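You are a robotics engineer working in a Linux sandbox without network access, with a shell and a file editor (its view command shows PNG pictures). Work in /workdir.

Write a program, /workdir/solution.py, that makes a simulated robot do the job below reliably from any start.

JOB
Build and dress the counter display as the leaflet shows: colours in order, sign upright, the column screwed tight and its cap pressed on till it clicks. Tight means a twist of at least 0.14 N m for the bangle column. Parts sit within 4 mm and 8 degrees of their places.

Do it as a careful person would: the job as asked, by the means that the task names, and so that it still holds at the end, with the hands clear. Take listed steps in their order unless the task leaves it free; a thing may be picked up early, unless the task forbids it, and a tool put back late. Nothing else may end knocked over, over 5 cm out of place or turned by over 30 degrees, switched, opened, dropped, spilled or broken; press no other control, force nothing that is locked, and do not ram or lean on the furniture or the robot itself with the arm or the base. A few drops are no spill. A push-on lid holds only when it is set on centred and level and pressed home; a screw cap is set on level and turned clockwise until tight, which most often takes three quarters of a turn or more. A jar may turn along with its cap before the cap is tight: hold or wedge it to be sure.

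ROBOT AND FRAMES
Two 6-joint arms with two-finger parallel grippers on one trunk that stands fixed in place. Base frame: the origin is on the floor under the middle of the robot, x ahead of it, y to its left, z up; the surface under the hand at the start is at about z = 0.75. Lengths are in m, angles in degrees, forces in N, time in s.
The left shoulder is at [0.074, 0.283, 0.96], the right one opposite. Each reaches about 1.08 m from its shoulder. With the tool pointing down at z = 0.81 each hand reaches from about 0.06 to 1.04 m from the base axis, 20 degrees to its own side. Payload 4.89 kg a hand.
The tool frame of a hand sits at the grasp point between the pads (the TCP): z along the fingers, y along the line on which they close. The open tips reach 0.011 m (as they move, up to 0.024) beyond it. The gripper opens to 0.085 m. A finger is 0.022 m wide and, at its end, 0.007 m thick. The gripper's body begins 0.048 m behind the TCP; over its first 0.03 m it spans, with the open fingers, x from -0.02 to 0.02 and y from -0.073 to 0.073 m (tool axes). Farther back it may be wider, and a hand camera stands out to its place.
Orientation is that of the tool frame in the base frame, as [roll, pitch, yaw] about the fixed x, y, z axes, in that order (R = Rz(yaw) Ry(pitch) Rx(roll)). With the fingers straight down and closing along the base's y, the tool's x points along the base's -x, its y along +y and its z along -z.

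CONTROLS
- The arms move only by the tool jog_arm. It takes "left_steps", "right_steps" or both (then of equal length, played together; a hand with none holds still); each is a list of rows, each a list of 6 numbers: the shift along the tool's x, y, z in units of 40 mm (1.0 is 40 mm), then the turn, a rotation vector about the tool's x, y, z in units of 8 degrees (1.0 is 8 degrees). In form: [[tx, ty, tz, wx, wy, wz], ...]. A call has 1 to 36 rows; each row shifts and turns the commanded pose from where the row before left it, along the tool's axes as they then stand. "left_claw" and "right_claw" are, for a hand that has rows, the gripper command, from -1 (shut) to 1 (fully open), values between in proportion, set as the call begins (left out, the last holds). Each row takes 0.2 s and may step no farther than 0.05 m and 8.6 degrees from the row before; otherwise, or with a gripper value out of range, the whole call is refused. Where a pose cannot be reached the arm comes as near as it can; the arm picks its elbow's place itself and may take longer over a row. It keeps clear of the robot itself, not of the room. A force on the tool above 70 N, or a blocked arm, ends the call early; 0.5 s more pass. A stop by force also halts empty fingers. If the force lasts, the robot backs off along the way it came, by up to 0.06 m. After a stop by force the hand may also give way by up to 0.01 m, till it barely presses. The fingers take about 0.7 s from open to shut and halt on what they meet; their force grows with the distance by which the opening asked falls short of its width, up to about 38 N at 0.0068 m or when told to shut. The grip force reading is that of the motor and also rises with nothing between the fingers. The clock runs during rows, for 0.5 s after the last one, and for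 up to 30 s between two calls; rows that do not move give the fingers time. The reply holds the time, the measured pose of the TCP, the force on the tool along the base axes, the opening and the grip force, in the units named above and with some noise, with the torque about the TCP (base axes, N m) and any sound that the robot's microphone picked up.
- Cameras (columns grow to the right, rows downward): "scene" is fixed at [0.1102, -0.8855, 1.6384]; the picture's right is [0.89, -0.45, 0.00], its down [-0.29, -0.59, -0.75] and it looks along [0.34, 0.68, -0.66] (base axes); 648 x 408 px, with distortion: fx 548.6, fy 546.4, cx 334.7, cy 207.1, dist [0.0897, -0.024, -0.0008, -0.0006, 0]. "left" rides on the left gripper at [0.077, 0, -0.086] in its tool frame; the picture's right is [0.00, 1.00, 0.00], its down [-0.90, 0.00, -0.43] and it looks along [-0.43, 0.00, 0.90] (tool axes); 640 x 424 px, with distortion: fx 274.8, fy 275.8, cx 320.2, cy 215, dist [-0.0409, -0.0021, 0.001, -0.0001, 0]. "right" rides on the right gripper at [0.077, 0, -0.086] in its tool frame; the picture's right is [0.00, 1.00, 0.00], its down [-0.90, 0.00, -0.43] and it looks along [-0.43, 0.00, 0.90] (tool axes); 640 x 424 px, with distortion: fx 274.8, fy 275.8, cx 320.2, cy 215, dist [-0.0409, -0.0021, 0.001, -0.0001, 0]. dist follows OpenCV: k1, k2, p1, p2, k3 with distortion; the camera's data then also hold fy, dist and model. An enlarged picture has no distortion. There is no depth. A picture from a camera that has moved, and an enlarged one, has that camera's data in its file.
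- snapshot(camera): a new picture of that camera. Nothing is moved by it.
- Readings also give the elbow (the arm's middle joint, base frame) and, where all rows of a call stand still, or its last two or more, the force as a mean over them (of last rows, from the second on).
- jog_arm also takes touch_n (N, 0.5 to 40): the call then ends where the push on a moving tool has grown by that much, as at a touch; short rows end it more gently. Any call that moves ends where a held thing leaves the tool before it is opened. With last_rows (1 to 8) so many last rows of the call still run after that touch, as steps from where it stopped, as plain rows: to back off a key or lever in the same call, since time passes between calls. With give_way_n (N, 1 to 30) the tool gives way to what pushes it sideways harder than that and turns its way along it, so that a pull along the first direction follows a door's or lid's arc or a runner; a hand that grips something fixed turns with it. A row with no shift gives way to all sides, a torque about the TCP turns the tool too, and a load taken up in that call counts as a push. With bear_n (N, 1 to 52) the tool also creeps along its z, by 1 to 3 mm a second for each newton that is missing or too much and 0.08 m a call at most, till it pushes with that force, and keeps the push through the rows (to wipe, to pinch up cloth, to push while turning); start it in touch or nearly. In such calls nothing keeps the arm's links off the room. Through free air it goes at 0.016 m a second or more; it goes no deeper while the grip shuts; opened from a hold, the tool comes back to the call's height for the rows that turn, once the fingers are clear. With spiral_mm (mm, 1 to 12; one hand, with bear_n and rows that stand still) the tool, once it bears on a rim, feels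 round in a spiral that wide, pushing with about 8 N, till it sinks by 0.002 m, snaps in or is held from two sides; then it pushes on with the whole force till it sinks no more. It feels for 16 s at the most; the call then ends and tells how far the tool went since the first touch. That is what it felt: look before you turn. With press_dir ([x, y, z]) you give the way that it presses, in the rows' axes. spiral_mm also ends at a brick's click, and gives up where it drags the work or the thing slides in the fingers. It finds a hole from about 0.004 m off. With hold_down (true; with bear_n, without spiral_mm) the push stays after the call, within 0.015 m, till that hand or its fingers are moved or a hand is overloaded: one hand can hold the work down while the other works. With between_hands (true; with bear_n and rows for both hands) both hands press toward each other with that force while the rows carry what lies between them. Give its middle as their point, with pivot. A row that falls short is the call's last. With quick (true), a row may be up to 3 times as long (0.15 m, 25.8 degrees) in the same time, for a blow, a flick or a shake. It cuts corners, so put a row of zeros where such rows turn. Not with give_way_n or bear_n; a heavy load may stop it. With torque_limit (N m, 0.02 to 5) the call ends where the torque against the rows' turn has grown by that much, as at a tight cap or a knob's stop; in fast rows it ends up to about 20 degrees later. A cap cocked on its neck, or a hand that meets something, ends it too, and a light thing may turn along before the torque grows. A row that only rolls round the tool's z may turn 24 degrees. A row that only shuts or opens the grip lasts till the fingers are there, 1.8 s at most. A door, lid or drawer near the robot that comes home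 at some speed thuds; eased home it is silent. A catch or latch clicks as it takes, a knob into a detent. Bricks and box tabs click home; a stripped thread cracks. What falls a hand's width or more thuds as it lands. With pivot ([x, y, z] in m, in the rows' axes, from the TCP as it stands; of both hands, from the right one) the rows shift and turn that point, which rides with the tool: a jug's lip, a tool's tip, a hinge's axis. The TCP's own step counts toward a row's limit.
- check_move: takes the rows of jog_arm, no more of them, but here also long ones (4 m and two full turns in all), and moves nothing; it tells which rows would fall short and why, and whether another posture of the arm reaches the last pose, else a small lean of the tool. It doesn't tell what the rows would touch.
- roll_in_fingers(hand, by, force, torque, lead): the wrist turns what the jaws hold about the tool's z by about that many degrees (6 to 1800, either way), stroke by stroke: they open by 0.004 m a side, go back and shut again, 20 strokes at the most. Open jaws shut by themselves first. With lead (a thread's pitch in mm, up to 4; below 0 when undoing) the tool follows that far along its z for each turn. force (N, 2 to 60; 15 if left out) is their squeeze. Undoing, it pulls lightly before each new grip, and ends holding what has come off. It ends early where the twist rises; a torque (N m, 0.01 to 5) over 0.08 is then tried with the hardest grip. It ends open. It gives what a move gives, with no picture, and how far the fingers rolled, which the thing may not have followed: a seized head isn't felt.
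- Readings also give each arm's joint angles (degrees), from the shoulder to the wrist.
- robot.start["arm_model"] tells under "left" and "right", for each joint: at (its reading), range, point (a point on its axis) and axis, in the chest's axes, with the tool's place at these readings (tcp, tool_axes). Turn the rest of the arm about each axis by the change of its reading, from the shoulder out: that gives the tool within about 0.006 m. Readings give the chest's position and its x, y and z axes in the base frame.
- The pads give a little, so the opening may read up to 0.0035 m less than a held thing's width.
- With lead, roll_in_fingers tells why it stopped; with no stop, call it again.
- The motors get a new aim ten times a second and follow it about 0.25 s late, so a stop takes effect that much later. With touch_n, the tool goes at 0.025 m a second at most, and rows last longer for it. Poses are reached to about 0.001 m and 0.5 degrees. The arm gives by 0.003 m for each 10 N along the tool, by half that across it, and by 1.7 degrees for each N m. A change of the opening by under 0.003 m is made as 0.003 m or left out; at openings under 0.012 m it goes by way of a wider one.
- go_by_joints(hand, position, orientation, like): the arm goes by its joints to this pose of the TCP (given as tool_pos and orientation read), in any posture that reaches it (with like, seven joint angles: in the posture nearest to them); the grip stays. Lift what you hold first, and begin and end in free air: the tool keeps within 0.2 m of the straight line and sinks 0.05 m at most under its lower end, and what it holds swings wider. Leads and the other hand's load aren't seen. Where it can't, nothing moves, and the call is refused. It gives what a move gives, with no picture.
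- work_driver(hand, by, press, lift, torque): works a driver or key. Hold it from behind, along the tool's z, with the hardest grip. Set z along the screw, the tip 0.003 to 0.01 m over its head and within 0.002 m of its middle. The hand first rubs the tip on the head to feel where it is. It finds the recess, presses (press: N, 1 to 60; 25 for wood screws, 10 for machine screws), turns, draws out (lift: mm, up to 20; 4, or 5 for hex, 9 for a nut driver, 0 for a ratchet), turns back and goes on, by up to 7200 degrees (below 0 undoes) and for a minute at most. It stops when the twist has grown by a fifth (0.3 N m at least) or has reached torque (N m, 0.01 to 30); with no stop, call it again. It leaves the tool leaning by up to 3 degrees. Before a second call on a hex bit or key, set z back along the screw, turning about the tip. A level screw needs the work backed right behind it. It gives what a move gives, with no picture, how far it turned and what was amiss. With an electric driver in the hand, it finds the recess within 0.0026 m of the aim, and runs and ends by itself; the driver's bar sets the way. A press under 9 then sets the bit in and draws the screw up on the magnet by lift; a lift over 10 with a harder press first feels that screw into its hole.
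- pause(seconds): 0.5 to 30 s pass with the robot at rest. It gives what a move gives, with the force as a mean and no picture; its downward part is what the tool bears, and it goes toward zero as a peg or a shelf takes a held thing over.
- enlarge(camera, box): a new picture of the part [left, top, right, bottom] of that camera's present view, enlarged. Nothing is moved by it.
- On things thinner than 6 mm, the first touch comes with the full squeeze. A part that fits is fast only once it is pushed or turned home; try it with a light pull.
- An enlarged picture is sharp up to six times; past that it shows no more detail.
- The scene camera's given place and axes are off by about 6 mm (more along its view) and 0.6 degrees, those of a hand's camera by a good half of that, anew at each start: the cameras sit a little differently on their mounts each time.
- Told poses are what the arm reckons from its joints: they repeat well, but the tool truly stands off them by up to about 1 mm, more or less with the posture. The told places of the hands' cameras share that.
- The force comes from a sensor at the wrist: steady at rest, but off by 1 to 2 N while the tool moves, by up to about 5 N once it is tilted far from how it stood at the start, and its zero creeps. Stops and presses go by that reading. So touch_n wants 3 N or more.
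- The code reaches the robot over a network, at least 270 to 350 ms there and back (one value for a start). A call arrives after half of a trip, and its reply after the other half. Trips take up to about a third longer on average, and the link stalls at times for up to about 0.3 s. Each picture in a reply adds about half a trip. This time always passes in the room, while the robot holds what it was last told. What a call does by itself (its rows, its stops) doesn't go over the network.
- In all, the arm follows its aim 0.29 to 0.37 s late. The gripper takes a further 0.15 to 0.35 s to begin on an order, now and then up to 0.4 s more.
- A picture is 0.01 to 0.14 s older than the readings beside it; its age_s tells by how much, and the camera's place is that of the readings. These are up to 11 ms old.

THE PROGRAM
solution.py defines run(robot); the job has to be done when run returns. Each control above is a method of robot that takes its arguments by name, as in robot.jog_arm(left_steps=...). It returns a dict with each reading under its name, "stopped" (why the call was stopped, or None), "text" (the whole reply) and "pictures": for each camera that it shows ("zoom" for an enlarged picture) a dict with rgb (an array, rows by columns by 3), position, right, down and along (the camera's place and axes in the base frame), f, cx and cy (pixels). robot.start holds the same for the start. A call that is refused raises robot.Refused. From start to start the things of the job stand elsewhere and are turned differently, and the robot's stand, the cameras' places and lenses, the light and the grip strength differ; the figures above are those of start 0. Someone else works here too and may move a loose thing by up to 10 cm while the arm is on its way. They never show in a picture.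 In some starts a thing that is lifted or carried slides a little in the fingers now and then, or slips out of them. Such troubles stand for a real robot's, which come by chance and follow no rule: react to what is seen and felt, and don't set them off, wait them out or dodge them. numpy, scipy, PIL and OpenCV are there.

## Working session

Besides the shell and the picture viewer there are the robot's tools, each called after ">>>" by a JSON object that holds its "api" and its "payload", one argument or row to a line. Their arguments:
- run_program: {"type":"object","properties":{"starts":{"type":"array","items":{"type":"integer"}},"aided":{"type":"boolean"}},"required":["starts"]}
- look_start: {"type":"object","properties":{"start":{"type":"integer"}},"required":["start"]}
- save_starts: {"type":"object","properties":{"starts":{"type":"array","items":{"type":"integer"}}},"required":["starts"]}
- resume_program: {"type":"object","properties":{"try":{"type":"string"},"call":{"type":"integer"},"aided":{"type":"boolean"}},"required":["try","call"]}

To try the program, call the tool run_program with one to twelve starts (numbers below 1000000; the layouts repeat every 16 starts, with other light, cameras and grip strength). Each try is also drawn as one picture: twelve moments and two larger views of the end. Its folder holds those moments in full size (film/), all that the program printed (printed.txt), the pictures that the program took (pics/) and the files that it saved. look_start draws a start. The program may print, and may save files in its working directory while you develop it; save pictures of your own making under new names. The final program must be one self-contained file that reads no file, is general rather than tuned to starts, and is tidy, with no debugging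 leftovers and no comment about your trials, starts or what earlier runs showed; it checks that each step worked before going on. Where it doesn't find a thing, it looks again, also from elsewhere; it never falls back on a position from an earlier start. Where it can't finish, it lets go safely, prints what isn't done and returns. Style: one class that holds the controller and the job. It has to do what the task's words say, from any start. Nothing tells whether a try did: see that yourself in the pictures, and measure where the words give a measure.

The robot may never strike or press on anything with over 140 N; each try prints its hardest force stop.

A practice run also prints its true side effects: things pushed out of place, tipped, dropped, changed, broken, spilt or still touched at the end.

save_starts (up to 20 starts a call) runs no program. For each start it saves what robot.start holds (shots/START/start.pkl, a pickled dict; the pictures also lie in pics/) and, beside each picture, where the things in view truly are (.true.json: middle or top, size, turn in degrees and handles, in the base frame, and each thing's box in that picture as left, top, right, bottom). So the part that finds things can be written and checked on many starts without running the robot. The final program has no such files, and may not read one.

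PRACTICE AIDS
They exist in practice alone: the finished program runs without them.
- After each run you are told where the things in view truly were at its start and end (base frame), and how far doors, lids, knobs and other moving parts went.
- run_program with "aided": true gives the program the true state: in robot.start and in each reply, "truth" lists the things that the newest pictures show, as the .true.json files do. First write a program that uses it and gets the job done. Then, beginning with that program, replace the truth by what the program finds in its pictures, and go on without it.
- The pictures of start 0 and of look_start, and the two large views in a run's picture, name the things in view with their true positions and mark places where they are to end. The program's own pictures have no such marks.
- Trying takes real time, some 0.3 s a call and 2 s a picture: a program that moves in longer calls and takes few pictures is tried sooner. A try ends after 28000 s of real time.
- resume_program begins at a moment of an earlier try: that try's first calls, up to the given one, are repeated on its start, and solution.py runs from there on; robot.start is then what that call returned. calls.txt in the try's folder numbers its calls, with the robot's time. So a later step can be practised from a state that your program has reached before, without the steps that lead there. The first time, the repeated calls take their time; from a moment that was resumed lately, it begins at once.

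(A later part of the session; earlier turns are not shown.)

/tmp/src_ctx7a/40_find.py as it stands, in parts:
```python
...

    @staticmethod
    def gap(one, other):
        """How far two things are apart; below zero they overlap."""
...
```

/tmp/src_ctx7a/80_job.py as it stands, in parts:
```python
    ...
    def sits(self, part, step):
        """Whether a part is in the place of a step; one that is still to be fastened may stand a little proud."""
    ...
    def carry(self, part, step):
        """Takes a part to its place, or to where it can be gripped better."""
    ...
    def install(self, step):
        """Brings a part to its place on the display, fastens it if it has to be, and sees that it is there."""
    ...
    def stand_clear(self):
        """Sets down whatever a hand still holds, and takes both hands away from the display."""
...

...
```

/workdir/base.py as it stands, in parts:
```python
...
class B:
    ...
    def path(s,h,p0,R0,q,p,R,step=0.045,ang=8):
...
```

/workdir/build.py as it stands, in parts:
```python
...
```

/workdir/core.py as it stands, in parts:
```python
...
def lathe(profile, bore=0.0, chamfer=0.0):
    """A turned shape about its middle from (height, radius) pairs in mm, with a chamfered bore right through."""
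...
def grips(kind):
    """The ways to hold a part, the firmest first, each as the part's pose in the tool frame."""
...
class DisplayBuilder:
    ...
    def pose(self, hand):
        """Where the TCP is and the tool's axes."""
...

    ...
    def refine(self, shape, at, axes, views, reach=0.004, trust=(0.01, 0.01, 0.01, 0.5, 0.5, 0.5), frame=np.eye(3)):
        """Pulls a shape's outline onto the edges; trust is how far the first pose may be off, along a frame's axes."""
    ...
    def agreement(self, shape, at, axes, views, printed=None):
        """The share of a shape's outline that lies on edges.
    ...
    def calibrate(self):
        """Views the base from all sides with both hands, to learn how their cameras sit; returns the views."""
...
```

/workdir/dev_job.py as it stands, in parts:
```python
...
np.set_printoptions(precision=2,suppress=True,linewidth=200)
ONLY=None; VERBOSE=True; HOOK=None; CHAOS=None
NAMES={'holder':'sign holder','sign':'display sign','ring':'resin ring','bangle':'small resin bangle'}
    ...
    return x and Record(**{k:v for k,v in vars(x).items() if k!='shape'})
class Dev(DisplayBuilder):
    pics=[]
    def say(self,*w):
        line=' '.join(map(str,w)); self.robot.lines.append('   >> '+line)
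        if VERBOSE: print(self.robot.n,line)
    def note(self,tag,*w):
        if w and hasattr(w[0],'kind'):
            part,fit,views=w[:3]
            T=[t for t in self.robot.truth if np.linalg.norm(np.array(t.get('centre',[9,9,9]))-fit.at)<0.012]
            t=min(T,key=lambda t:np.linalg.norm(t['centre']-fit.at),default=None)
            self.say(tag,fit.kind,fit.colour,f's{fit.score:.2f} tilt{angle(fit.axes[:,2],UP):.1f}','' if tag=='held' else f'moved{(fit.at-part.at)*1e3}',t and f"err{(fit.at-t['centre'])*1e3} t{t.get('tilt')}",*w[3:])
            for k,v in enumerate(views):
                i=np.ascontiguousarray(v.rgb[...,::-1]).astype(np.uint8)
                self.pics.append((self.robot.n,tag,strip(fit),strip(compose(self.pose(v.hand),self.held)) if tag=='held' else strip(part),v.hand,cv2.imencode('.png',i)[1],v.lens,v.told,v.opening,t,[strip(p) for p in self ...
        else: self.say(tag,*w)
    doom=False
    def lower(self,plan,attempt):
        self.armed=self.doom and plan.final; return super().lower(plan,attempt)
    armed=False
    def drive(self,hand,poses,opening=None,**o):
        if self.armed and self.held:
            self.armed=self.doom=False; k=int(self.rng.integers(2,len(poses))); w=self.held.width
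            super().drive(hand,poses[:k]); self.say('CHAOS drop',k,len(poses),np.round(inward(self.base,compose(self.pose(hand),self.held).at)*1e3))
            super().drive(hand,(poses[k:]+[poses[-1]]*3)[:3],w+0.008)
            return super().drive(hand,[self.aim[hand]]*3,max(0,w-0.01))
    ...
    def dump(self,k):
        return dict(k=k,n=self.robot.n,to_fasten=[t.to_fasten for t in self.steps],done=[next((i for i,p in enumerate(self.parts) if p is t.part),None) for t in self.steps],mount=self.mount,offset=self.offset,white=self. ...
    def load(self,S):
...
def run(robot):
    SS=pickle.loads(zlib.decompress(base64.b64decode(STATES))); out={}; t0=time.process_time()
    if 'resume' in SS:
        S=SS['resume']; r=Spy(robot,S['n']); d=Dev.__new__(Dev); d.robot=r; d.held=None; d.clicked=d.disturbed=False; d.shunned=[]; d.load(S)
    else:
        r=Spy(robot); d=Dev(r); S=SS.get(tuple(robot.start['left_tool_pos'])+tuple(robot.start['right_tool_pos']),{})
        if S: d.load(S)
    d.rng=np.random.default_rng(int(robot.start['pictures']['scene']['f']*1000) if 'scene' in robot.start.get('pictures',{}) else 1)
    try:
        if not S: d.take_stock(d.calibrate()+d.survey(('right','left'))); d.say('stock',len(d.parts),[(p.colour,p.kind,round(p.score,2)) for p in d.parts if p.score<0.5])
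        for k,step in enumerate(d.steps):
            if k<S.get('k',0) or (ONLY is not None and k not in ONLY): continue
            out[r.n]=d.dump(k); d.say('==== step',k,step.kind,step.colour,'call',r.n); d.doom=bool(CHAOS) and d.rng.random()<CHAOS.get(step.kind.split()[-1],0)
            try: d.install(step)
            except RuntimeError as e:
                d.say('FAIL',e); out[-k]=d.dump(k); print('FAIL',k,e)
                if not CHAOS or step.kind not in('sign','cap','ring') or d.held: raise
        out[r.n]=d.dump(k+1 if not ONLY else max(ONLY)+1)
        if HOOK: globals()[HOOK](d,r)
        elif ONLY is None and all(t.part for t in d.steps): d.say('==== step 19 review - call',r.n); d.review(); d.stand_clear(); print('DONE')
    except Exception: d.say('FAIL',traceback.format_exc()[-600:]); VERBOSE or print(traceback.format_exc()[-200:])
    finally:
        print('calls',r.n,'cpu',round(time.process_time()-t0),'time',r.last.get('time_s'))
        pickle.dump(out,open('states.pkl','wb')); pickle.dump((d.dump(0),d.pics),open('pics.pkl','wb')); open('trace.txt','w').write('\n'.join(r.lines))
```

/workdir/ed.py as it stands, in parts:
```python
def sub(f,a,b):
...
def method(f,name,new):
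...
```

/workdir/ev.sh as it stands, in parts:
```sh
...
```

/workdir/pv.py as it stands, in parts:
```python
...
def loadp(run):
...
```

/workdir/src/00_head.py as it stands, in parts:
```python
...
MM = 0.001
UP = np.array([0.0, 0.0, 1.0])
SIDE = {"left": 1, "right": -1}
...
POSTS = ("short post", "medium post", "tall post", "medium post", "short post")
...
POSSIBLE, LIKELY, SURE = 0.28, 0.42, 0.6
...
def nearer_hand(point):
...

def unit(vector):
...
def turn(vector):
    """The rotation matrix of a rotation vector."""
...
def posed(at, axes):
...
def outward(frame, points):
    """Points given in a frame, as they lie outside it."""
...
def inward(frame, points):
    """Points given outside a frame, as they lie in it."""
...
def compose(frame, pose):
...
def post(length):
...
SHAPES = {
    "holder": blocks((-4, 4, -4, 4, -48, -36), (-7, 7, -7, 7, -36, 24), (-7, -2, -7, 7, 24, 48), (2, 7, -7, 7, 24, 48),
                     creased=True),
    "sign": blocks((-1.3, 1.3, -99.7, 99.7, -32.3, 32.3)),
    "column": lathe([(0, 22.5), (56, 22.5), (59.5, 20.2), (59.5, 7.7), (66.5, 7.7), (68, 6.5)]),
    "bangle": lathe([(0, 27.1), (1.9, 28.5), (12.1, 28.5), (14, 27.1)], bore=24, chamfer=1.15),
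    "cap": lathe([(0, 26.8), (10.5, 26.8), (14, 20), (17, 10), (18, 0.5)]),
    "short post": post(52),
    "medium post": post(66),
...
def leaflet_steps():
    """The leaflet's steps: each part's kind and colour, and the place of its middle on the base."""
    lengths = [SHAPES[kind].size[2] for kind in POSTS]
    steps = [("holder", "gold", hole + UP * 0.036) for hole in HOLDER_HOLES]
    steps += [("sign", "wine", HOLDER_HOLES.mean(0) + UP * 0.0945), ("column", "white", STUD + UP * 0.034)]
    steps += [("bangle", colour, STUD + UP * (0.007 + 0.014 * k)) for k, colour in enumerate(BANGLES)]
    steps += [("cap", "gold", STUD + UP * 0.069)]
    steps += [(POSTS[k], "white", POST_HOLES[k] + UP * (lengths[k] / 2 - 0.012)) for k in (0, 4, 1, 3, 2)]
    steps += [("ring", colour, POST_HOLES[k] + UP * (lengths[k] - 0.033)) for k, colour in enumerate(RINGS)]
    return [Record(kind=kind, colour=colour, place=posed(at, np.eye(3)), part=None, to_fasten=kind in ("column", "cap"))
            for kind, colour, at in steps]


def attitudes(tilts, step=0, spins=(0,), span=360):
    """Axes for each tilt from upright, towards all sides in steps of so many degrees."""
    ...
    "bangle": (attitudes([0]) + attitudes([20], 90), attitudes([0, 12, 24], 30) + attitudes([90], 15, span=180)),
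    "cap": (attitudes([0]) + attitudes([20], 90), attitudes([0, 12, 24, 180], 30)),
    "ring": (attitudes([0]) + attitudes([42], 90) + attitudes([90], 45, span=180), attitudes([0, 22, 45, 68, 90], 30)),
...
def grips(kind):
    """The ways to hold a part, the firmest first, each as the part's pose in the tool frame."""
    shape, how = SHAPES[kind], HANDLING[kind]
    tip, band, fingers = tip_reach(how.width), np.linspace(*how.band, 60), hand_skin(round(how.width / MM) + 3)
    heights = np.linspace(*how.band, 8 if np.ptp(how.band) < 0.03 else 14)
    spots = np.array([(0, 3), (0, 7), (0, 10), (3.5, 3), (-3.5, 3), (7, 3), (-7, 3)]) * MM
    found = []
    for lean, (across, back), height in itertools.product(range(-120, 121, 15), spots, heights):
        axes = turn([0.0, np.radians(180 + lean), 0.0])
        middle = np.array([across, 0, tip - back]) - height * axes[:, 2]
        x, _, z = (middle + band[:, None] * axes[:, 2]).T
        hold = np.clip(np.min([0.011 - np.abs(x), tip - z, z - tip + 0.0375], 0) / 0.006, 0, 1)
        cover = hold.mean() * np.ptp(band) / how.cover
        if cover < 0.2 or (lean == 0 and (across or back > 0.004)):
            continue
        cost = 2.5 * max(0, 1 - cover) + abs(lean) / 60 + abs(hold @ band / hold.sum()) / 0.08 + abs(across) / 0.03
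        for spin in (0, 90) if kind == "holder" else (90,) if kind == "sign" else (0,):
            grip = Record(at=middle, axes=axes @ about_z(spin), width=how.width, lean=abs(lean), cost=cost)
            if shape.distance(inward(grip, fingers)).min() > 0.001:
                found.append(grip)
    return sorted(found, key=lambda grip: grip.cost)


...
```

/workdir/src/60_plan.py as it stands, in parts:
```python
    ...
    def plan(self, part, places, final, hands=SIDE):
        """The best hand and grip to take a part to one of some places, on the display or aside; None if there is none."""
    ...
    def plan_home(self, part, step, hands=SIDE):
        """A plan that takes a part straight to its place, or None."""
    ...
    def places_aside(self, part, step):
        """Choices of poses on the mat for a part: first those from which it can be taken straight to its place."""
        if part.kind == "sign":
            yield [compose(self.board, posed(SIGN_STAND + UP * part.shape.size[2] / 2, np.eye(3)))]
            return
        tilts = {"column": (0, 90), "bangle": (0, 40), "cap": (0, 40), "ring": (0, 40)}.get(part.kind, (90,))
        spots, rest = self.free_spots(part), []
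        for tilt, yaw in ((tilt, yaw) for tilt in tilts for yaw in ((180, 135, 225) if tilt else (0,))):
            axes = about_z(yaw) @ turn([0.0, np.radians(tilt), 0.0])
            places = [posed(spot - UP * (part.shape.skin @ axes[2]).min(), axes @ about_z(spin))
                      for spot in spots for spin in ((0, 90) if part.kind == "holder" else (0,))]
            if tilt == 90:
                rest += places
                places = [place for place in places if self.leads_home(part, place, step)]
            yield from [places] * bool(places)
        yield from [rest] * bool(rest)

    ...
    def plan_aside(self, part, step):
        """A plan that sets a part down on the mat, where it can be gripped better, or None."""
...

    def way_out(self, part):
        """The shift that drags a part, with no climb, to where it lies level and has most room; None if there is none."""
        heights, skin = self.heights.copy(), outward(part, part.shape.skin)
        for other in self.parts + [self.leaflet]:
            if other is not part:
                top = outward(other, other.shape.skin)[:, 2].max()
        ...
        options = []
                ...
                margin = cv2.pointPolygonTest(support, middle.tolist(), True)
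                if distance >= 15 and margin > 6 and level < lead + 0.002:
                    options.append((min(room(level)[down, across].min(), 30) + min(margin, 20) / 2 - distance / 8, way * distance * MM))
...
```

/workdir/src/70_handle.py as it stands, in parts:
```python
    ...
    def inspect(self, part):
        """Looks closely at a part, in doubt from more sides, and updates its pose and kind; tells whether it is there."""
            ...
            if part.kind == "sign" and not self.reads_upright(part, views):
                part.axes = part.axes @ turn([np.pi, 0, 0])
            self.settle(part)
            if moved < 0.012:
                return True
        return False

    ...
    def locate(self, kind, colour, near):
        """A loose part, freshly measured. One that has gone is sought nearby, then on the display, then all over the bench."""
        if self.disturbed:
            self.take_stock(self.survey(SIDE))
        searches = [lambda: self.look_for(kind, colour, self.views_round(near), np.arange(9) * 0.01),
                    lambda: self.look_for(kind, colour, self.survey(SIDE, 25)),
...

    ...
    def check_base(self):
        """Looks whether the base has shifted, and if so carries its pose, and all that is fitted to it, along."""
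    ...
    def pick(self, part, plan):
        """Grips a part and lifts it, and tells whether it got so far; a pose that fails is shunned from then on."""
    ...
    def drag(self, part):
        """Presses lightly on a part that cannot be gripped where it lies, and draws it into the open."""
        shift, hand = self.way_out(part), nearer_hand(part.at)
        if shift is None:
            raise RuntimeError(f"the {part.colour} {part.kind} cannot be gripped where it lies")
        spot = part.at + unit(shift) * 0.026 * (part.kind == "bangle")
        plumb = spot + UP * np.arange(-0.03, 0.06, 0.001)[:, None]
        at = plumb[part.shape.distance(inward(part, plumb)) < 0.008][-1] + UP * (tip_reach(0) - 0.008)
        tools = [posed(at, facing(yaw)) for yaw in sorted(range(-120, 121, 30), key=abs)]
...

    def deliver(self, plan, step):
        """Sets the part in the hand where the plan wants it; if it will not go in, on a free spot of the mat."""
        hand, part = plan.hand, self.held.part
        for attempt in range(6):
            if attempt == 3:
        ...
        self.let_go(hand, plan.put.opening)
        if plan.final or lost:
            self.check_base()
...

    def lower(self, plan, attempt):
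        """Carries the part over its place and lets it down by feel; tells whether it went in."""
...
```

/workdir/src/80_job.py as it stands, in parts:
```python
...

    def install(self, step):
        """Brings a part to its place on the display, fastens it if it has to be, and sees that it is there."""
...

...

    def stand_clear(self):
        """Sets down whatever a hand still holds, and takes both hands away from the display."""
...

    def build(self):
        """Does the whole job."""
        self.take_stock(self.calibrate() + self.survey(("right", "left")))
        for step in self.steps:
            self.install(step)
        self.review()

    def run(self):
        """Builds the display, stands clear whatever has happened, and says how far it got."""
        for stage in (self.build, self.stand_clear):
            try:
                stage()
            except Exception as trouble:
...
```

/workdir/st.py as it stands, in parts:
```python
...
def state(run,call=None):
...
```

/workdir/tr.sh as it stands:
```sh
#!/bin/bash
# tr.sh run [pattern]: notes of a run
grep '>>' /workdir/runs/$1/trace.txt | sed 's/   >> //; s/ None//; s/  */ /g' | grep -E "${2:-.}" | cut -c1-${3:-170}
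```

View /workdir/v/b.png

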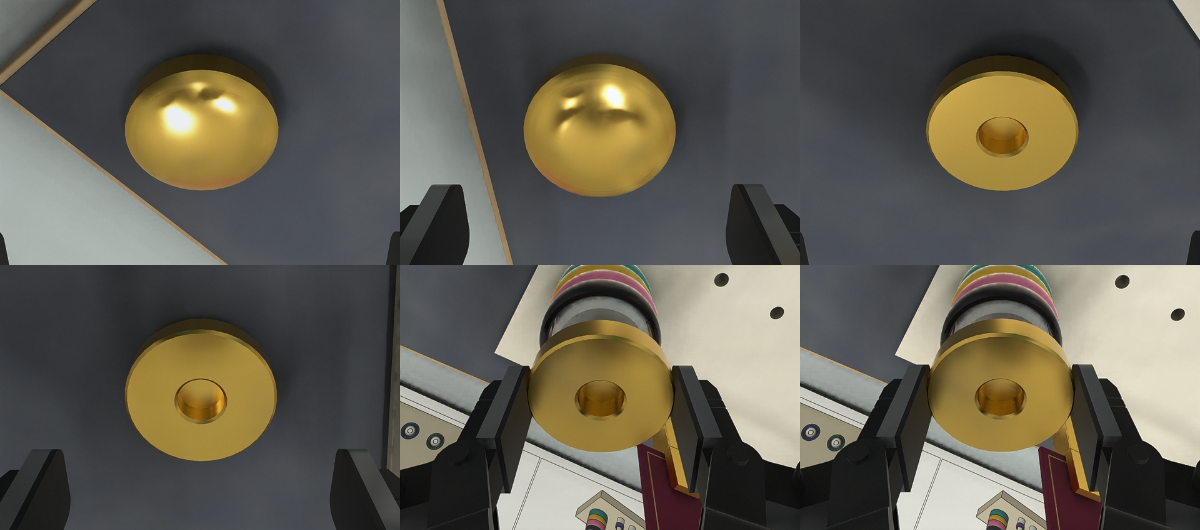

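```bash
cd /workdir; export OMP_NUM_THREADS=1 OPENBLAS_NUM_THREADS=1; cat > t_cap.py <<'E'
from pv import *
import itertools,os
for run in sorted(os.listdir('runs')):
    if run[:3] not in('021','023','027') or not os.path.exists(f'runs/{run}/pics.pkl'): continue
    S,P=pickle.load(open(f'runs/{run}/pics.pkl','rb')); P=[p for p in P if p[2].kind=='cap' and p[1]=='inspect' and p[2].score>0.4][:8]
    if not P: continue
    os.makedirs('runs/tmp',exist_ok=True); pickle.dump((S,P),open('runs/tmp/pics.pkl','wb')); d,P=loadp('tmp'); out=[]
    for n,g in itertools.groupby(P,lambda p:p.n):
        g=list(g); V=[p.view for p in g]; cap=g[0].fit; res=[]
        for v in V: v.screens=[]
        for r in (8.0,8.6,9.2):
            sh=lathe([(0,r),(0.2,r)]); ax=cap.axes[:,2]*np.sign(cap.axes[2,2])
            b=d.refine(sh,cap.at+ax*0.007,cap.axes,V,trust=(0.001,0.001,0.004,1e-3,1e-3,1e-3)); res.append('%.2f'%d.agreement(sh,b.at,b.axes,V))
        out.append(f'{n}:'+'/'.join(res)+'(%.0f)'%((b.at-cap.at)[2]*1e3))
    print(run,*out)
E
python3 t_cap.py
```

```text
021_start17 289:0.13/0.14/0.14(2) 316:0.17/0.12/0.15(7)
021_start19 319:0.15/0.16/0.15(6) 345:0.15/0.15/0.17(7)
021_start20 292:0.06/0.07/0.07(6) 318:0.05/0.04/0.05(8)
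021_start21 280:0.07/0.06/0.07(4) 306:0.07/0.08/0.07(8)
021_start22 273:0.13/0.13/0.13(6) 299:0.15/0.13/0.12(8)
021_start23 291:0.08/0.08/0.08(10) 344:0.06/0.06/0.08(3) 370:0.06/0.08/0.08(3)
023_start24 394:0.06/0.06/0.07(4) 414:0.06/0.05/0.06(6) 425:0.06/0.06/0.06(2)
023_start27 366:0.10/0.11/0.10(6) 386:0.10/0.11/0.11(6) 397:0.10/0.12/0.12(6)
023_start28 354:0.10/0.11/0.11(3) 374:0.09/0.09/0.10(6) 383:0.11/0.12/0.10(3)
023_start30 427:0.04/0.07/0.08(3) 447:0.07/0.06/0.08(3) 458:0.06/0.07/0.09(3)
027_start16 538:0.09/0.09/0.08(8) 605:0.08/0.09/0.08(4) 616:0.10/0.09/0.09(3)
027_start18 530:0.08/0.09/0.09(6) 546:0.08/0.08/0.07(3) 608:0.67/0.69/0.69(3) 718:0.68/0.72/0.72(2)
027_start22 552:0.16/0.13/0.14(7) 614:0.17/0.15/0.18(9) 634:0.15/0.14/0.15(6) 645:0.13/0.13/0.14(8)
027_start29 567:0.06/0.07/0.07(3) 628:0.06/0.06/0.08(4) 648:0.06/0.05/0.06(5) 659:0.06/0.05/0.05(6)
```

```bash
cd /workdir; export OMP_NUM_THREADS=1 OPENBLAS_NUM_THREADS=1; cat > /tmp/e4.py <<'E'
import sys; sys.path.insert(0,'/workdir')
from ed import *
H='src/00_head.py'
sub(H,'''    "short post": post(52),''','''    "cap's bore": lathe([(0, 8.6), (0.2, 8.6)]),
    "short post": post(52),''')
sub(H,'attitudes([0, 12, 24, 180], 30)),','attitudes([0, 12, 24, 90, 180], 30)),')
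sub(H,'''    return [Record(kind=kind, colour=colour, place=posed(at, np.eye(3)), part=None, to_fasten=kind in ("column", "cap"))
            for kind, colour, at in steps]
''','''    return [Record(kind=kind, colour=colour, place=posed(at, np.eye(3)), part=None, tries=0, balked=False,
                   to_fasten=kind in ("column", "cap")) for kind, colour, at in steps]


def bears(lower, upper):
    """Whether the part of one step carries that of another."""
    in_line = np.array_equal(lower.place.at[:2], upper.place.at[:2])
    return (lower.kind, upper.kind) == ("holder", "sign") or lower.kind in POSTS and upper.kind == "ring" and in_line
''')
sub('src/40_find.py','''    @staticmethod
    def gap(''','''    def shows_bore(self, cap, views):
        """Whether the upper side of a cap is the one with the bore."""
        top = cap.at + 0.005 * cap.axes[:, 2] * np.sign(cap.axes[2, 2])
        bore = self.refine(SHAPES["cap's bore"], top, cap.axes, views, trust=(0.001, 0.001, 0.004, 1e-3, 1e-3, 1e-3))
        return self.agreement(bore.shape, bore.at, bore.axes, views) > LIKELY

    @staticmethod
    def gap(''')
G='src/70_handle.py'
sub(G,'''                part.axes = part.axes @ turn([np.pi, 0, 0])
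''','''                part.axes = part.axes @ turn([np.pi, 0, 0])
            if part.kind == "cap" and abs(part.axes[2, 2]) > 0.7 and self.shows_bore(part, views) == (part.axes[2, 2] > 0):
                vars(part).update(vars(compose(part, posed(-UP * 0.0075, turn([np.pi, 0, 0])))))
''')
sub(G,'''        if self.disturbed:
            self.take_stock(self.survey(SIDE))
''','')
sub(G,'''        shift, hand = self.way_out(part), nearer_hand(part.at)
        if shift is None:
            raise RuntimeError(f"the {part.colour} {part.kind} cannot be gripped where it lies")
        spot = part.at + unit(shift) * 0.026 * (part.kind == "bangle")
        plumb = spot + UP * np.arange(-0.03, 0.06, 0.001)[:, None]
''','''        shift, hand = self.way_out(part, self.parts), nearer_hand(part.at)
        if shift is None:
            shift, self.disturbed = self.way_out(part, [other for other in self.parts if other.placed]), True
        if shift is None:
            raise RuntimeError(f"the {part.colour} {part.kind} cannot be gripped where it lies")
        core = outward(part, part.shape.core)
        spot = core[np.linalg.norm((core - part.at - 0.003 * unit(shift))[:, :2], axis=1).argmin()]
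        plumb = spot + UP * np.arange(0, 0.09, 0.001)[:, None]
''')
sub(G,'''        hand, part = plan.hand, self.held.part
        for attempt in range(6):''','''        hand, part, to_display = plan.hand, self.held.part, plan.final
        for attempt in range(6):''')
sub(G,'if plan.final or lost:','if to_display or lost:')
P='src/60_plan.py'
sub(P,'''    def way_out(self, part):
        """The shift that drags a part, with no climb, to where it lies level and has most room; None if there is none."""''','''    def way_out(self, part, obstacles):
        """The shift that drags a part, with no climb, to where it lies level and has most room; None if there is none."""''')
sub(P,'for other in self.parts + [self.leaflet]:\n            if other is not part:','for other in obstacles + [self.leaflet]:\n            if other is not part:')
sub(P,'margin > 6 and level','margin > min(6, np.sort(part.shape.size)[0] / MM / 4 if part.shape.turned else 6) and level')
sub(P,'margin > min(6, np.sort(part.shape.size)[0] / MM / 4 if part.shape.turned else 6) and level','margin > (6 if part.kind == "sign" else 2) and level')
sub(P,'"cap": (0, 40),','"cap": (0, 40, 90),')
sub(P,'for yaw in ((180, 135, 225) if tilt else (0,))','for yaw in ((180, 135, 225, 90, 270) if tilt else (0,))')
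J='src/80_job.py'
s=open(J).read(); i=s.index('    def install('); j=s.index('    def stand_clear(')
s=s[:i]+'''    def accept(self, part, step):
        """Marks a step as done."""
        vars(part).update(vars(compose(self.base, step.place)), placed=True)
        step.part, self.shunned, self.clicked = part, [], False

    def advance(self, step):
        """Looks at the part of a step, and then carries it, fastens it, or accepts it where it is."""
        fasten = {"column": self.screw, "cap": self.press}.get(step.kind)
        step.tries += 1
        if step.tries > 14:
            raise RuntimeError(f"the {step.colour} {step.kind} does not go into its place")
        part = self.locate(step.kind, step.colour, outward(self.base, step.place.at))
        if step.balked or not self.sits(part, step):
            if fasten and not step.to_fasten:
                raise RuntimeError(f"the {step.kind} is fast, but not in its place")
            self.carry(part, step)
            step.balked = False
        elif step.to_fasten:
            step.to_fasten = step.balked = not fasten(part)
            self.check_base()
        else:
            self.accept(part, step)

    def review(self):
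        """Looks again at the parts that sit loosely on top, and takes back the step of any that has left its place."""
        for step in reversed(self.steps):
            covered = any(other.part and bears(step, other) for other in self.steps)
            if step.part and step.kind not in ("column", "bangle", "cap") and not covered:
                part, step.part = step.part, None
                if self.inspect(part) and part.kind == step.kind and self.sits(part, step):
                    self.accept(part, step)
                else:
                    self.note("undone", step.kind, step.colour)  #D
                    part.placed, self.disturbed = False, True

'''+s[j:]
open(J,'w').write(s)
method(J,'build','''
    def build(self):
        """Does the steps in their order, and takes stock anew after every mishap."""
        if not self.parts:  #D
         self.take_stock(self.calibrate() + self.survey(("right", "left")))
        while step := next((step for step in self.steps if not step.part), None):
            self.advance(step)
            if self.disturbed or all(step.part for step in self.steps):
                self.review()
            if self.disturbed:
                self.take_stock(self.survey(SIDE))
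''')
sub(J,'''        if not self.parts:  #D
         self.take_stock(self.calibrate() + self.survey(("right", "left")))
''','''        self.take_stock(self.calibrate() + self.survey(("right", "left")))
''')
D='dev_job.py'
s=open(D).read(); i=s.index('    try:\n        if not S:'); j=s.index('    except Exception: d.say')
s=s[:i]+'''    d.out=out; d.resumed=bool(S); d.at_step=None
    try:
        if HOOK: globals()[HOOK](d,r)
        else: d.build(); d.say('==== end - - call',r.n); d.stand_clear(); print('DONE')
    except Enough: print('ENOUGH')
    except RuntimeError as e: d.say('FAIL',e); print('FAIL',d.at_step,e)
'''+s[j:]
s=s.replace("    doom=False\n","""    def calibrate(self): return [] if self.resumed else super().calibrate()
    def survey(self,hands,skew=0): return [] if self.resumed else super().survey(hands,skew)
    def take_stock(self,views):
        if self.resumed: self.resumed=False; return
        super().take_stock(views); self.say('stock',len(self.parts),[(p.colour,p.kind,round(float(p.score),2)) for p in self.parts if p.score<0.5])
    def review(self): self.say('==== review - - - call',self.robot.n); super().review()
    def advance(self,step):
        k=[t is step for t in self.steps].index(True); self.out[self.robot.n]=self.dump(k)
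        if UNTIL is not None and k>=UNTIL: raise Enough
        if k!=self.at_step:
            self.say('==== step',k,step.kind,step.colour,'call',self.robot.n); self.at_step=k
            self.doom=bool(CHAOS) and not step.tries and self.rng.random()<CHAOS.get(step.kind.split()[-1],0)
        else: self.say('advance call',self.robot.n)
        super().advance(step)
    doom=False
""").replace("ONLY=None;","UNTIL=None;").replace("class Dev(","class Enough(Exception): pass\nclass Dev(")
s=s.replace("to_fasten=[t.to_fasten for t in self.steps],","to_fasten=[t.to_fasten for t in self.steps],shunned=list(self.shunned),")
open(D,'w').write(s)
E
python3 /tmp/e4.py; python3 build.py; python3 - <<'E'
from st import *
d=state('027_start29',-14); p=[p for p in d.parts if p.colour=='red'][0]; print(d.way_out(p,d.parts))
d=state('027_start20',-2); p=[p for p in d.parts if p.kind=='sign'][0]; print(d.way_out(p,d.parts),d.way_out(p,[q for q in d.parts if q.placed]), inward(d.base,d.leaflet.at))
d=state('027_start18',-8); p=[p for p in d.parts if p.kind=='cap'][0]; st=d.steps[8]
for k in range(3):
    t=time.time(); plan=d.plan_home(p,st) or d.plan_aside(p,st)
    if not plan: print('none'); break
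    print(plan.hand,plan.final,plan.grip.lean,plan.cost,plan.pick.tool.axes[:,2],plan.put.tool.axes[:,2],plan.pick.room,plan.put.room,time.time()-t)
    vars(p).update(vars(compose(plan.put.tool,plan.grip))); print(inward(d.base,p.at),p.axes[:,2])
E
```

```text
[-0.0129  0.0483  0.    ]
None None [ 0.2665 -0.0164  0.1072]
none
```

```bash
cd /workdir; export OMP_NUM_THREADS=1 OPENBLAS_NUM_THREADS=1; python3 - <<'E'
from st import *
d=state('027_start18',-8); p=[p for p in d.parts if p.kind=='cap'][0]; st=d.steps[8]
print([(g.lean,round(g.cost,1),np.round(g.at*1e3).tolist()) for g in grips('cap') if g.lean>=120][:5], sorted({g.lean for g in grips('cap')}))
E
```

```text
[(120, np.float64(2.0), [-1.0, 0.0, 13.0]), (120, np.float64(2.0), [-1.0, 0.0, 10.0]), (120, np.float64(2.0), [1.0, 0.0, 13.0]), (120, np.float64(2.0), [1.0, 0.0, 10.0]), (120, np.float64(2.0), [0.0, 0.0, 13.0])] [0, 15, 30, 45, 60, 75, 90, 105, 120]
```

```bash
cd /workdir; export OMP_NUM_THREADS=1 OPENBLAS_NUM_THREADS=1; sed -i 's/range(-120, 121, 15), spots/range(-135, 136, 15), spots/' src/00_head.py; python3 build.py; python3 - <<'E'
from st import *
d=state('027_start18',-8); p=[p for p in d.parts if p.kind=='cap'][0]; st=d.steps[8]
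for k in range(4):
    t=time.time(); plan=d.plan_home(p,st) or d.plan_aside(p,st)
    if not plan: print('none'); break
    print(plan.hand,plan.final,plan.grip.lean,round(plan.cost,1),plan.pick.tool.axes[:,2],plan.put.tool.axes[:,2],round(plan.pick.room,4),round(plan.put.room,4),round(time.time()-t))
    vars(p).update(vars(compose(plan.put.tool,plan.grip))); print(inward(d.base,p.at),p.axes[:,2])
    if plan.final: break
E
python3 - <<'E'
import pickle
S=pickle.load(open('/workdir/runs/027_start18/states.pkl','rb')); print(S[-8]['n'])
S=pickle.load(open('/workdir/runs/027_start29/states.pkl','rb')); print(S[-14]['n'])
E
```

```text
right False 135 4.1 [ 0.7103  0.0345 -0.7031] [-0.7071  0.     -0.7071] 0.0082 0.012 35
[ 0.0195 -0.2803  0.0068] [-1.  0.  0.]
right False 45 3.8 [ 0.7071  0.     -0.7071] [-0.7071  0.     -0.7071] 0.012 0.0084 20
[ 0.0195 -0.2803 -0.011 ] [-0.  0.  1.]
right True 0 0.7 [-0.  0. -1.] [-0. -0. -1.] 0.0103 0.0077 0
[ 0.005 -0.107  0.069] [0. 0. 1.]
1506
860
```

```bash
cd /workdir; export OMP_NUM_THREADS=1 OPENBLAS_NUM_THREADS=1; python3 - <<'E'
s=open('dev_job.py').read()
s=s.replace("d.shunned=[]; d.load(S)\n","d.shunned=[]; d.load(S)\n        if AT: r.n=AT; d.readings=dict(robot.start); d.aim={h:d.pose(h) for h in SIDE}\n").replace("UNTIL=None;","UNTIL=AT=None;")
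open('dev_job.py','w').write(s)
E
python3 build.py dev_job fresh VERBOSE=False
```

```text
(no output)
```

>>> {"api": "run_program", "payload": {
  "starts": [32,33,34,35,36,37],
  "aided": true
}}

```text
start 32: the program ran to its end; ended at 1812 s after 709 calls; force stops 0; side effects: none; picture: runs/030_start32/film.png
truly, at the start (base frame, m): short ring post middle [0.754, 0.304, 0.788], turned 121.0 degrees; resin ring middle [0.695, 0.439, 0.755], turned 180.0 degrees; medium ring post middle [0.784, 0.223, 0.766], turned 24.0 degrees; resin ring middle [0.517, 0.189, 0.767], turned -147.0 degrees; tall ring post middle [0.527, 0.34, 0.802], turned -154.0 degrees; resin ring middle [0.634, 0.43, 0.761], turned 22.0 degrees; medium ring post middle [0.758, 0.106, 0.795], turned -136.0 degrees; resin ring middle [0.414, 0.202, 0.755], turned -85.0 degrees; short ring post middle [0.66, 0.251, 0.79], turned -90.0 degrees; resin ring middle [0.778, 0.412, 0.755], turned -86.0 degrees; sign holder middle [0.66, 0.37, 0.812], turned -90.0 degrees; sign holder middle [0.66, 0.31, 0.812], turned -90.0 degrees; display sign middle [0.495, 0.05, 0.794], turned -90.0 degrees; small resin bangle middle [0.62, -0.26, 0.769], turned -90.0 degrees; small resin bangle middle [0.461, -0.165, 0.769], turned -129.0 degrees; small resin bangle middle [0.54, -0.302, 0.769], turned 76.0 degrees
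truly, at the end (base frame, m): short ring post middle [0.606, 0.0, 0.796], turned 107.0 degrees; resin ring middle [0.605, 0.177, 0.801], turned 46.0 degrees; medium ring post middle [0.605, 0.044, 0.803], turned 79.0 degrees; resin ring middle [0.605, 0.133, 0.815], turned 173.0 degrees; tall ring post middle [0.605, 0.089, 0.81], turned 164.0 degrees; resin ring middle [0.606, 0.089, 0.829], turned -93.0 degrees; medium ring post middle [0.606, 0.133, 0.803], turned -47.0 degrees; resin ring middle [0.606, 0.045, 0.815], turned -123.0 degrees; short ring post middle [0.606, 0.176, 0.796], turned -93.0 degrees; resin ring middle [0.605, 0.001, 0.801], turned -135.0 degrees; sign holder middle [0.691, 0.01, 0.818], turned -90.0 degrees; sign holder middle [0.691, 0.166, 0.818], turned -90.0 degrees; display sign middle [0.691, 0.087, 0.876], turned -90.0 degrees; small resin bangle middle [0.649, -0.056, 0.789], turned -94.0 degrees; small resin bangle middle [0.651, -0.056, 0.803], turned -125.0 degrees; small resin bangle middle [0.65, -0.055, 0.817], turned 76.0 degrees
DONE
calls 709 cpu 186 time 1811.3

start 33: the program ran to its end; ended at 1907 s after 739 calls; force stops 0; side effects: none; picture: runs/030_start33/film.png
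truly, at the start (base frame, m): short ring post middle [0.565, 0.237, 0.79], turned -90.0 degrees; resin ring middle [0.461, 0.249, 0.767], turned 97.0 degrees; medium ring post middle [0.662, 0.243, 0.783], turned -33.0 degrees; resin ring middle [0.31, 0.294, 0.767], turned -97.0 degrees; tall ring post middle [0.401, 0.299, 0.802], turned 77.0 degrees; resin ring middle [0.281, 0.205, 0.755], turned 6.0 degrees; medium ring post middle [0.614, 0.139, 0.795], turned 172.0 degrees; resin ring middle [0.342, 0.129, 0.767], turned -161.0 degrees; short ring post middle [0.609, 0.084, 0.788], turned -131.0 degrees; resin ring middle [0.435, 0.171, 0.767], turned -141.0 degrees; sign holder middle [0.51, 0.27, 0.812], turned -90.0 degrees; sign holder middle [0.51, 0.21, 0.812], turned -90.0 degrees; display sign middle [0.345, -0.05, 0.794], turned -90.0 degrees; small resin bangle middle [0.47, -0.36, 0.769], turned -90.0 degrees; small resin bangle middle [0.287, -0.209, 0.766], turned -84.0 degrees; small resin bangle middle [0.322, -0.328, 0.769], turned 116.0 degrees
truly, at the end (base frame, m): short ring post middle [0.456, -0.1, 0.796], turned -102.0 degrees; resin ring middle [0.455, 0.077, 0.801], turned 49.0 degrees; medium ring post middle [0.455, -0.056, 0.803], turned -72.0 degrees; resin ring middle [0.456, 0.032, 0.815], turned -143.0 degrees; tall ring post middle [0.455, -0.012, 0.81], turned 31.0 degrees; resin ring middle [0.454, -0.012, 0.829], turned 3.0 degrees; medium ring post middle [0.455, 0.032, 0.803], turned 131.0 degrees; resin ring middle [0.455, -0.056, 0.815], turned 156.0 degrees; short ring post middle [0.455, 0.076, 0.796], turned -97.0 degrees; resin ring middle [0.455, -0.1, 0.801], turned 172.0 degrees; sign holder middle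 [0.541, -0.09, 0.818], turned -90.0 degrees; sign holder middle [0.541, 0.066, 0.818], turned -89.0 degrees; display sign middle [0.541, -0.013, 0.876], turned -90.0 degrees; small resin bangle middle [0.502, -0.156, 0.789], turned -98.0 degrees; small resin bangle middle [0.5, -0.156, 0.803], turned -82.0 degrees; small resin bangle middle [0.5, -0.157, 0.817], turned 120.0 degrees
DONE
calls 739 cpu 214 time 1906.3

start 34: the program ran to its end; ended at 1975 s after 760 calls; force stops 0; side effects: none; picture: runs/030_start34/film.png
truly, at the start (base frame, m): short ring post middle [0.515, 0.294, 0.79], turned -75.0 degrees; resin ring middle [0.527, 0.413, 0.767], turned -71.0 degrees; medium ring post middle [0.556, 0.277, 0.795], turned -70.0 degrees; resin ring middle [0.32, 0.251, 0.767], turned 142.0 degrees; tall ring post middle [0.378, 0.242, 0.802], turned -167.0 degrees; resin ring middle [0.239, 0.298, 0.763], turned 60.0 degrees; medium ring post middle [0.6, 0.302, 0.783], turned 150.0 degrees; resin ring middle [0.251, 0.127, 0.767], turned 131.0 degrees; short ring post middle [0.55, 0.163, 0.788], turned -84.0 degrees; resin ring middle [0.267, 0.196, 0.767], turned 141.0 degrees; sign holder middle [0.46, 0.37, 0.812], turned -90.0 degrees; sign holder middle [0.46, 0.31, 0.812], turned -90.0 degrees; display sign middle [0.295, 0.05, 0.794], turned -90.0 degrees; small resin bangle middle [0.314, -0.186, 0.769], turned -89.0 degrees; small resin bangle middle [0.238, -0.159, 0.767], turned -93.0 degrees; small resin bangle middle [0.263, -0.27, 0.769], turned -11.0 degrees
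truly, at the end (base frame, m): short ring post middle [0.405, 0.0, 0.796], turned -83.0 degrees; resin ring middle [0.404, 0.175, 0.801], turned 166.0 degrees; medium ring post middle [0.405, 0.132, 0.803], turned -119.0 degrees; resin ring middle [0.404, 0.132, 0.815], turned 101.0 degrees; tall ring post middle [0.405, 0.088, 0.81], turned 155.0 degrees; resin ring middle [0.404, 0.088, 0.829], turned 55.0 degrees; medium ring post middle [0.405, 0.043, 0.803], turned 103.0 degrees; resin ring middle [0.406, 0.044, 0.815], turned 79.0 degrees; short ring post middle [0.405, 0.175, 0.796], turned -41.0 degrees; resin ring middle [0.406, 0.0, 0.801], turned 90.0 degrees; sign holder middle [0.49, 0.01, 0.818], turned -90.0 degrees; sign holder middle [0.49, 0.166, 0.818], turned -90.0 degrees; display sign middle [0.49, 0.087, 0.876], turned -90.0 degrees; small resin bangle middle [0.451, -0.056, 0.789], turned -85.0 degrees; small resin bangle middle [0.451, -0.057, 0.803], turned -93.0 degrees; small resin bangle middle [0.45, -0.056, 0.817], turned -15.0 degrees
DONE
calls 760 cpu 229 time 1974.9

start 35: the program ran to its end; ended at 1979 s after 754 calls; force stops 0; side effects: none; picture: runs/030_start35/film.png
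truly, at the start (base frame, m): short ring post middle [0.661, 0.045, 0.788], turned 10.0 degrees; resin ring middle [0.339, -0.008, 0.763], turned 27.0 degrees; medium ring post middle [0.678, 0.285, 0.783], turned 169.0 degrees; resin ring middle [0.333, 0.271, 0.763], turned -94.0 degrees; tall ring post middle [0.635, 0.399, 0.763], turned 0.0 degrees; resin ring middle [0.337, 0.21, 0.762], turned 121.0 degrees; medium ring post middle [0.648, 0.234, 0.795], turned -13.0 degrees; resin ring middle [0.506, 0.389, 0.755], turned 5.0 degrees; short ring post middle [0.645, 0.152, 0.788], turned -3.0 degrees; resin ring middle [0.402, 0.359, 0.767], turned 69.0 degrees; sign holder middle [0.56, 0.32, 0.812], turned -90.0 degrees; sign holder middle [0.56, 0.26, 0.812], turned -90.0 degrees; display sign middle [0.395, 0.0, 0.794], turned -90.0 degrees; small resin bangle middle [0.34, -0.166, 0.767], turned 115.0 degrees; small resin bangle middle [0.369, -0.336, 0.769], turned 136.0 degrees; small resin bangle middle [0.486, -0.34, 0.769], turned -135.0 degrees
truly, at the end (base frame, m): short ring post middle [0.506, -0.05, 0.796], turned 132.0 degrees; resin ring middle [0.505, 0.124, 0.801], turned 93.0 degrees; medium ring post middle [0.506, -0.007, 0.803], turned 125.0 degrees; resin ring middle [0.505, 0.081, 0.815], turned 151.0 degrees; tall ring post middle [0.506, 0.037, 0.81], turned 168.0 degrees; resin ring middle [0.506, 0.038, 0.829], turned 51.0 degrees; medium ring post middle [0.505, 0.081, 0.803], turned -61.0 degrees; resin ring middle [0.505, -0.007, 0.815], turned -47.0 degrees; short ring post middle [0.505, 0.125, 0.796], turned 89.0 degrees; resin ring middle [0.506, -0.05, 0.801], turned 18.0 degrees; sign holder middle [0.591,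 -0.041, 0.818], turned -90.0 degrees; sign holder middle [0.59, 0.115, 0.818], turned -90.0 degrees; display sign middle [0.591, 0.037, 0.876], turned -90.0 degrees; small resin bangle middle [0.551, -0.107, 0.789], turned 117.0 degrees; small resin bangle middle [0.55, -0.107, 0.803], turned 138.0 degrees; small resin bangle middle [0.552, -0.107, 0.817], turned -133.0 degrees
DONE
calls 754 cpu 214 time 1979.1

start 36: the program ran to its end; ended at 2160 s after 816 calls; force stops 0; side effects: none; picture: runs/030_start36/film.png
truly, at the start (base frame, m): short ring post middle [0.615, 0.287, 0.79], turned -90.0 degrees; resin ring middle [0.33, 0.091, 0.755], turned 109.0 degrees; medium ring post middle [0.699, -0.136, 0.771], turned 93.0 degrees; resin ring middle [0.449, 0.341, 0.767], turned 178.0 degrees; tall ring post middle [0.507, 0.424, 0.762], turned -98.0 degrees; resin ring middle [0.351, 0.307, 0.767], turned 121.0 degrees; medium ring post middle [0.707, 0.265, 0.783], turned -94.0 degrees; resin ring middle [0.381, 0.186, 0.767], turned -135.0 degrees; short ring post middle [0.656, 0.283, 0.788], turned 34.0 degrees; resin ring middle [0.374, 0.357, 0.767], turned 52.0 degrees; sign holder middle [0.56, 0.32, 0.812], turned -90.0 degrees; sign holder middle [0.56, 0.26, 0.812], turned -90.0 degrees; display sign middle [0.395, 0.0, 0.794], turned -90.0 degrees; small resin bangle middle [0.332, -0.18, 0.765], turned -91.0 degrees; small resin bangle middle [0.439, -0.285, 0.769], turned 39.0 degrees; small resin bangle middle [0.546, -0.214, 0.769], turned 103.0 degrees
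truly, at the end (base frame, m): short ring post middle [0.505, 0.125, 0.796], turned -87.0 degrees; resin ring middle [0.505, 0.125, 0.801], turned 66.0 degrees; medium ring post middle [0.506, -0.007, 0.803], turned 75.0 degrees; resin ring middle [0.505, 0.081, 0.815], turned 135.0 degrees; tall ring post middle [0.506, 0.037, 0.81], turned -146.0 degrees; resin ring middle [0.506, 0.037, 0.829], turned 114.0 degrees; medium ring post middle [0.506, 0.081, 0.803], turned -143.0 degrees; resin ring middle [0.505, -0.007, 0.815], turned -175.0 degrees; short ring post middle [0.506, -0.051, 0.796], turned 19.0 degrees; resin ring middle [0.505, -0.051, 0.801], turned 4.0 degrees; sign holder middle [0.591, -0.041, 0.818], turned -90.0 degrees; sign holder middle [0.591, 0.115, 0.818], turned -90.0 degrees; display sign middle [0.591, 0.037, 0.876], turned -90.0 degrees; small resin bangle middle [0.551, -0.107, 0.789], turned -91.0 degrees; small resin bangle middle [0.551, -0.107, 0.803], turned 35.0 degrees; small resin bangle middle [0.551, -0.106, 0.817], turned 103.0 degrees
DONE
calls 816 cpu 278 time 2160.3

start 37: the program ran to its end; ended at 1785 s after 744 calls; force stops 0; side effects: none; picture: runs/030_start37/film.png
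truly, at the start (base frame, m): short ring post middle [0.626, 0.277, 0.776], turned 129.0 degrees; resin ring middle [0.308, 0.085, 0.767], turned -36.0 degrees; medium ring post middle [0.603, 0.036, 0.795], turned -119.0 degrees; resin ring middle [0.309, 0.143, 0.767], turned 146.0 degrees; tall ring post middle [0.371, 0.262, 0.802], turned 36.0 degrees; resin ring middle [0.506, 0.383, 0.763], turned -172.0 degrees; medium ring post middle [0.613, 0.22, 0.795], turned 177.0 degrees; resin ring middle [0.395, 0.385, 0.755], turned 16.0 degrees; short ring post middle [0.51, 0.201, 0.79], turned -90.0 degrees; resin ring middle [0.408, 0.199, 0.767], turned -112.0 degrees; sign holder middle [0.51, 0.32, 0.812], turned -90.0 degrees; sign holder middle [0.51, 0.26, 0.812], turned -90.0 degrees; display sign middle [0.345, 0.0, 0.794], turned -90.0 degrees; small resin bangle middle [0.42, -0.368, 0.769], turned -18.0 degrees; small resin bangle middle [0.375, -0.215, 0.769], turned -90.0 degrees; small resin bangle middle [0.32, -0.32, 0.769], turned -76.0 degrees
truly, at the end (base frame, m): short ring post middle [0.455, -0.05, 0.796], turned 88.0 degrees; resin ring middle [0.456, 0.127, 0.801], turned -87.0 degrees; medium ring post middle [0.456, 0.083, 0.803], turned -30.0 degrees; resin ring middle [0.455, 0.082, 0.815], turned 102.0 degrees; tall ring post middle [0.456, 0.038, 0.81], turned -14.0 degrees; resin ring middle [0.456, 0.039, 0.829], turned -162.0 degrees; medium ring post middle [0.456, -0.006, 0.803], turned 125.0 degrees; resin ring middle [0.457, -0.005, 0.815], turned -111.0 degrees; short ring post middle [0.456, 0.127, 0.796], turned -92.0 degrees; resin ring middle [0.456, -0.05, 0.801], turned -155.0 degrees; sign holder middle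 [0.541, -0.04, 0.818], turned -90.0 degrees; sign holder middle [0.54, 0.116, 0.818], turned -90.0 degrees; display sign middle [0.541, 0.037, 0.876], turned -90.0 degrees; small resin bangle middle [0.501, -0.106, 0.789], turned -14.0 degrees; small resin bangle middle [0.499, -0.106, 0.803], turned -85.0 degrees; small resin bangle middle [0.501, -0.105, 0.817], turned -76.0 degrees
DONE
calls 744 cpu 173 time 1785.0
```

```bash
cd /workdir; ./ev.sh 030; grep -h "twist 0\.[12]\|cap 40" runs/030_start3*/trace.txt | cut -c1-70 | tr '\n' ' '; cp solution.py /tmp/sol_030.py
```

```text
--- 030_start32 left-tool:0  1 heard: snap 
3 column white @149: seats 2 plans 2 inspects 4
- - - @681: seats 0 plans 0 inspects 6
--- 030_start33 left-tool:0  1 heard: snap 
3 column white @149: seats 2 plans 2 inspects 4
4 bangle teal @263: inspect bangle teal s0.05 tilt14.4 moved[-0.65 -0.11 -1.79]
4 bangle teal @263: seats 1 plans 2 inspects 4
- - - @711: seats 0 plans 0 inspects 6
--- 030_start34 left-tool:0  1 heard: snap 
3 column white @149: seats 2 plans 2 inspects 4
- - - @732: seats 0 plans 0 inspects 6
--- 030_start35 left-tool:0  1 heard: snap 
3 column white @147: seats 2 plans 2 inspects 4
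13 tall post @525: seats 6 plans 2 inspects 3
17 ring blue @659: inspect ring blue s0.00 tilt9.0 moved[-1.36 -0.6 2.68]
17 ring blue @659: seats 1 plans 2 inspects 4
- - - @726: seats 0 plans 0 inspects 6
--- 030_start36 left-tool:1  1 heard: snap 1 heard: thud 
3 column white @147: inspect column white s0.20 tilt85.6 moved[ -5.77 -21.92 2.78]
3 column white @147: again
3 column white @147: lost
- - - @181: seats 5 plans 2 inspects 5
- - - @788: seats 0 plans 0 inspects 6
--- 030_start37 left-tool:0  1 heard: snap 
3 column white @153: seats 2 plans 2 inspects 4
8 cap gold @382: seats 4 plans 1 inspects 3
10 short post @455: seats 6 plans 1 inspects 2
11 medium post @490: seats 13 plans 1 inspects 2
- - - @716: seats 0 plans 0 inspects 6
   >> twist 0.25 [0.2 0.3 0.2]    >> cap 40 True [ 0.6  0.6 -4.4]    >> twist 0.22 [-0.5 -0.7  1.3]    >> cap 40 True [-0.1  0.4 -4.5]    >> twist 0.22 [ 0.7 -0.2 -0.4]    >> cap 40 True [ 0.4  0.  -4. ]    >> twist 0.23 [ 0.8 -0.7  0.4]    >> cap 40 True [-0.4  0.3 -4.6]    >> twist 0.23 [0.8 0.5 0.7]    >> cap 40 True [ 0.2  0.4 -3.7]    >> twist 0.22 [-0.1  0.3  1.1]    >> cap 40 True [ 0.7 -0.4 -2.6] 
```

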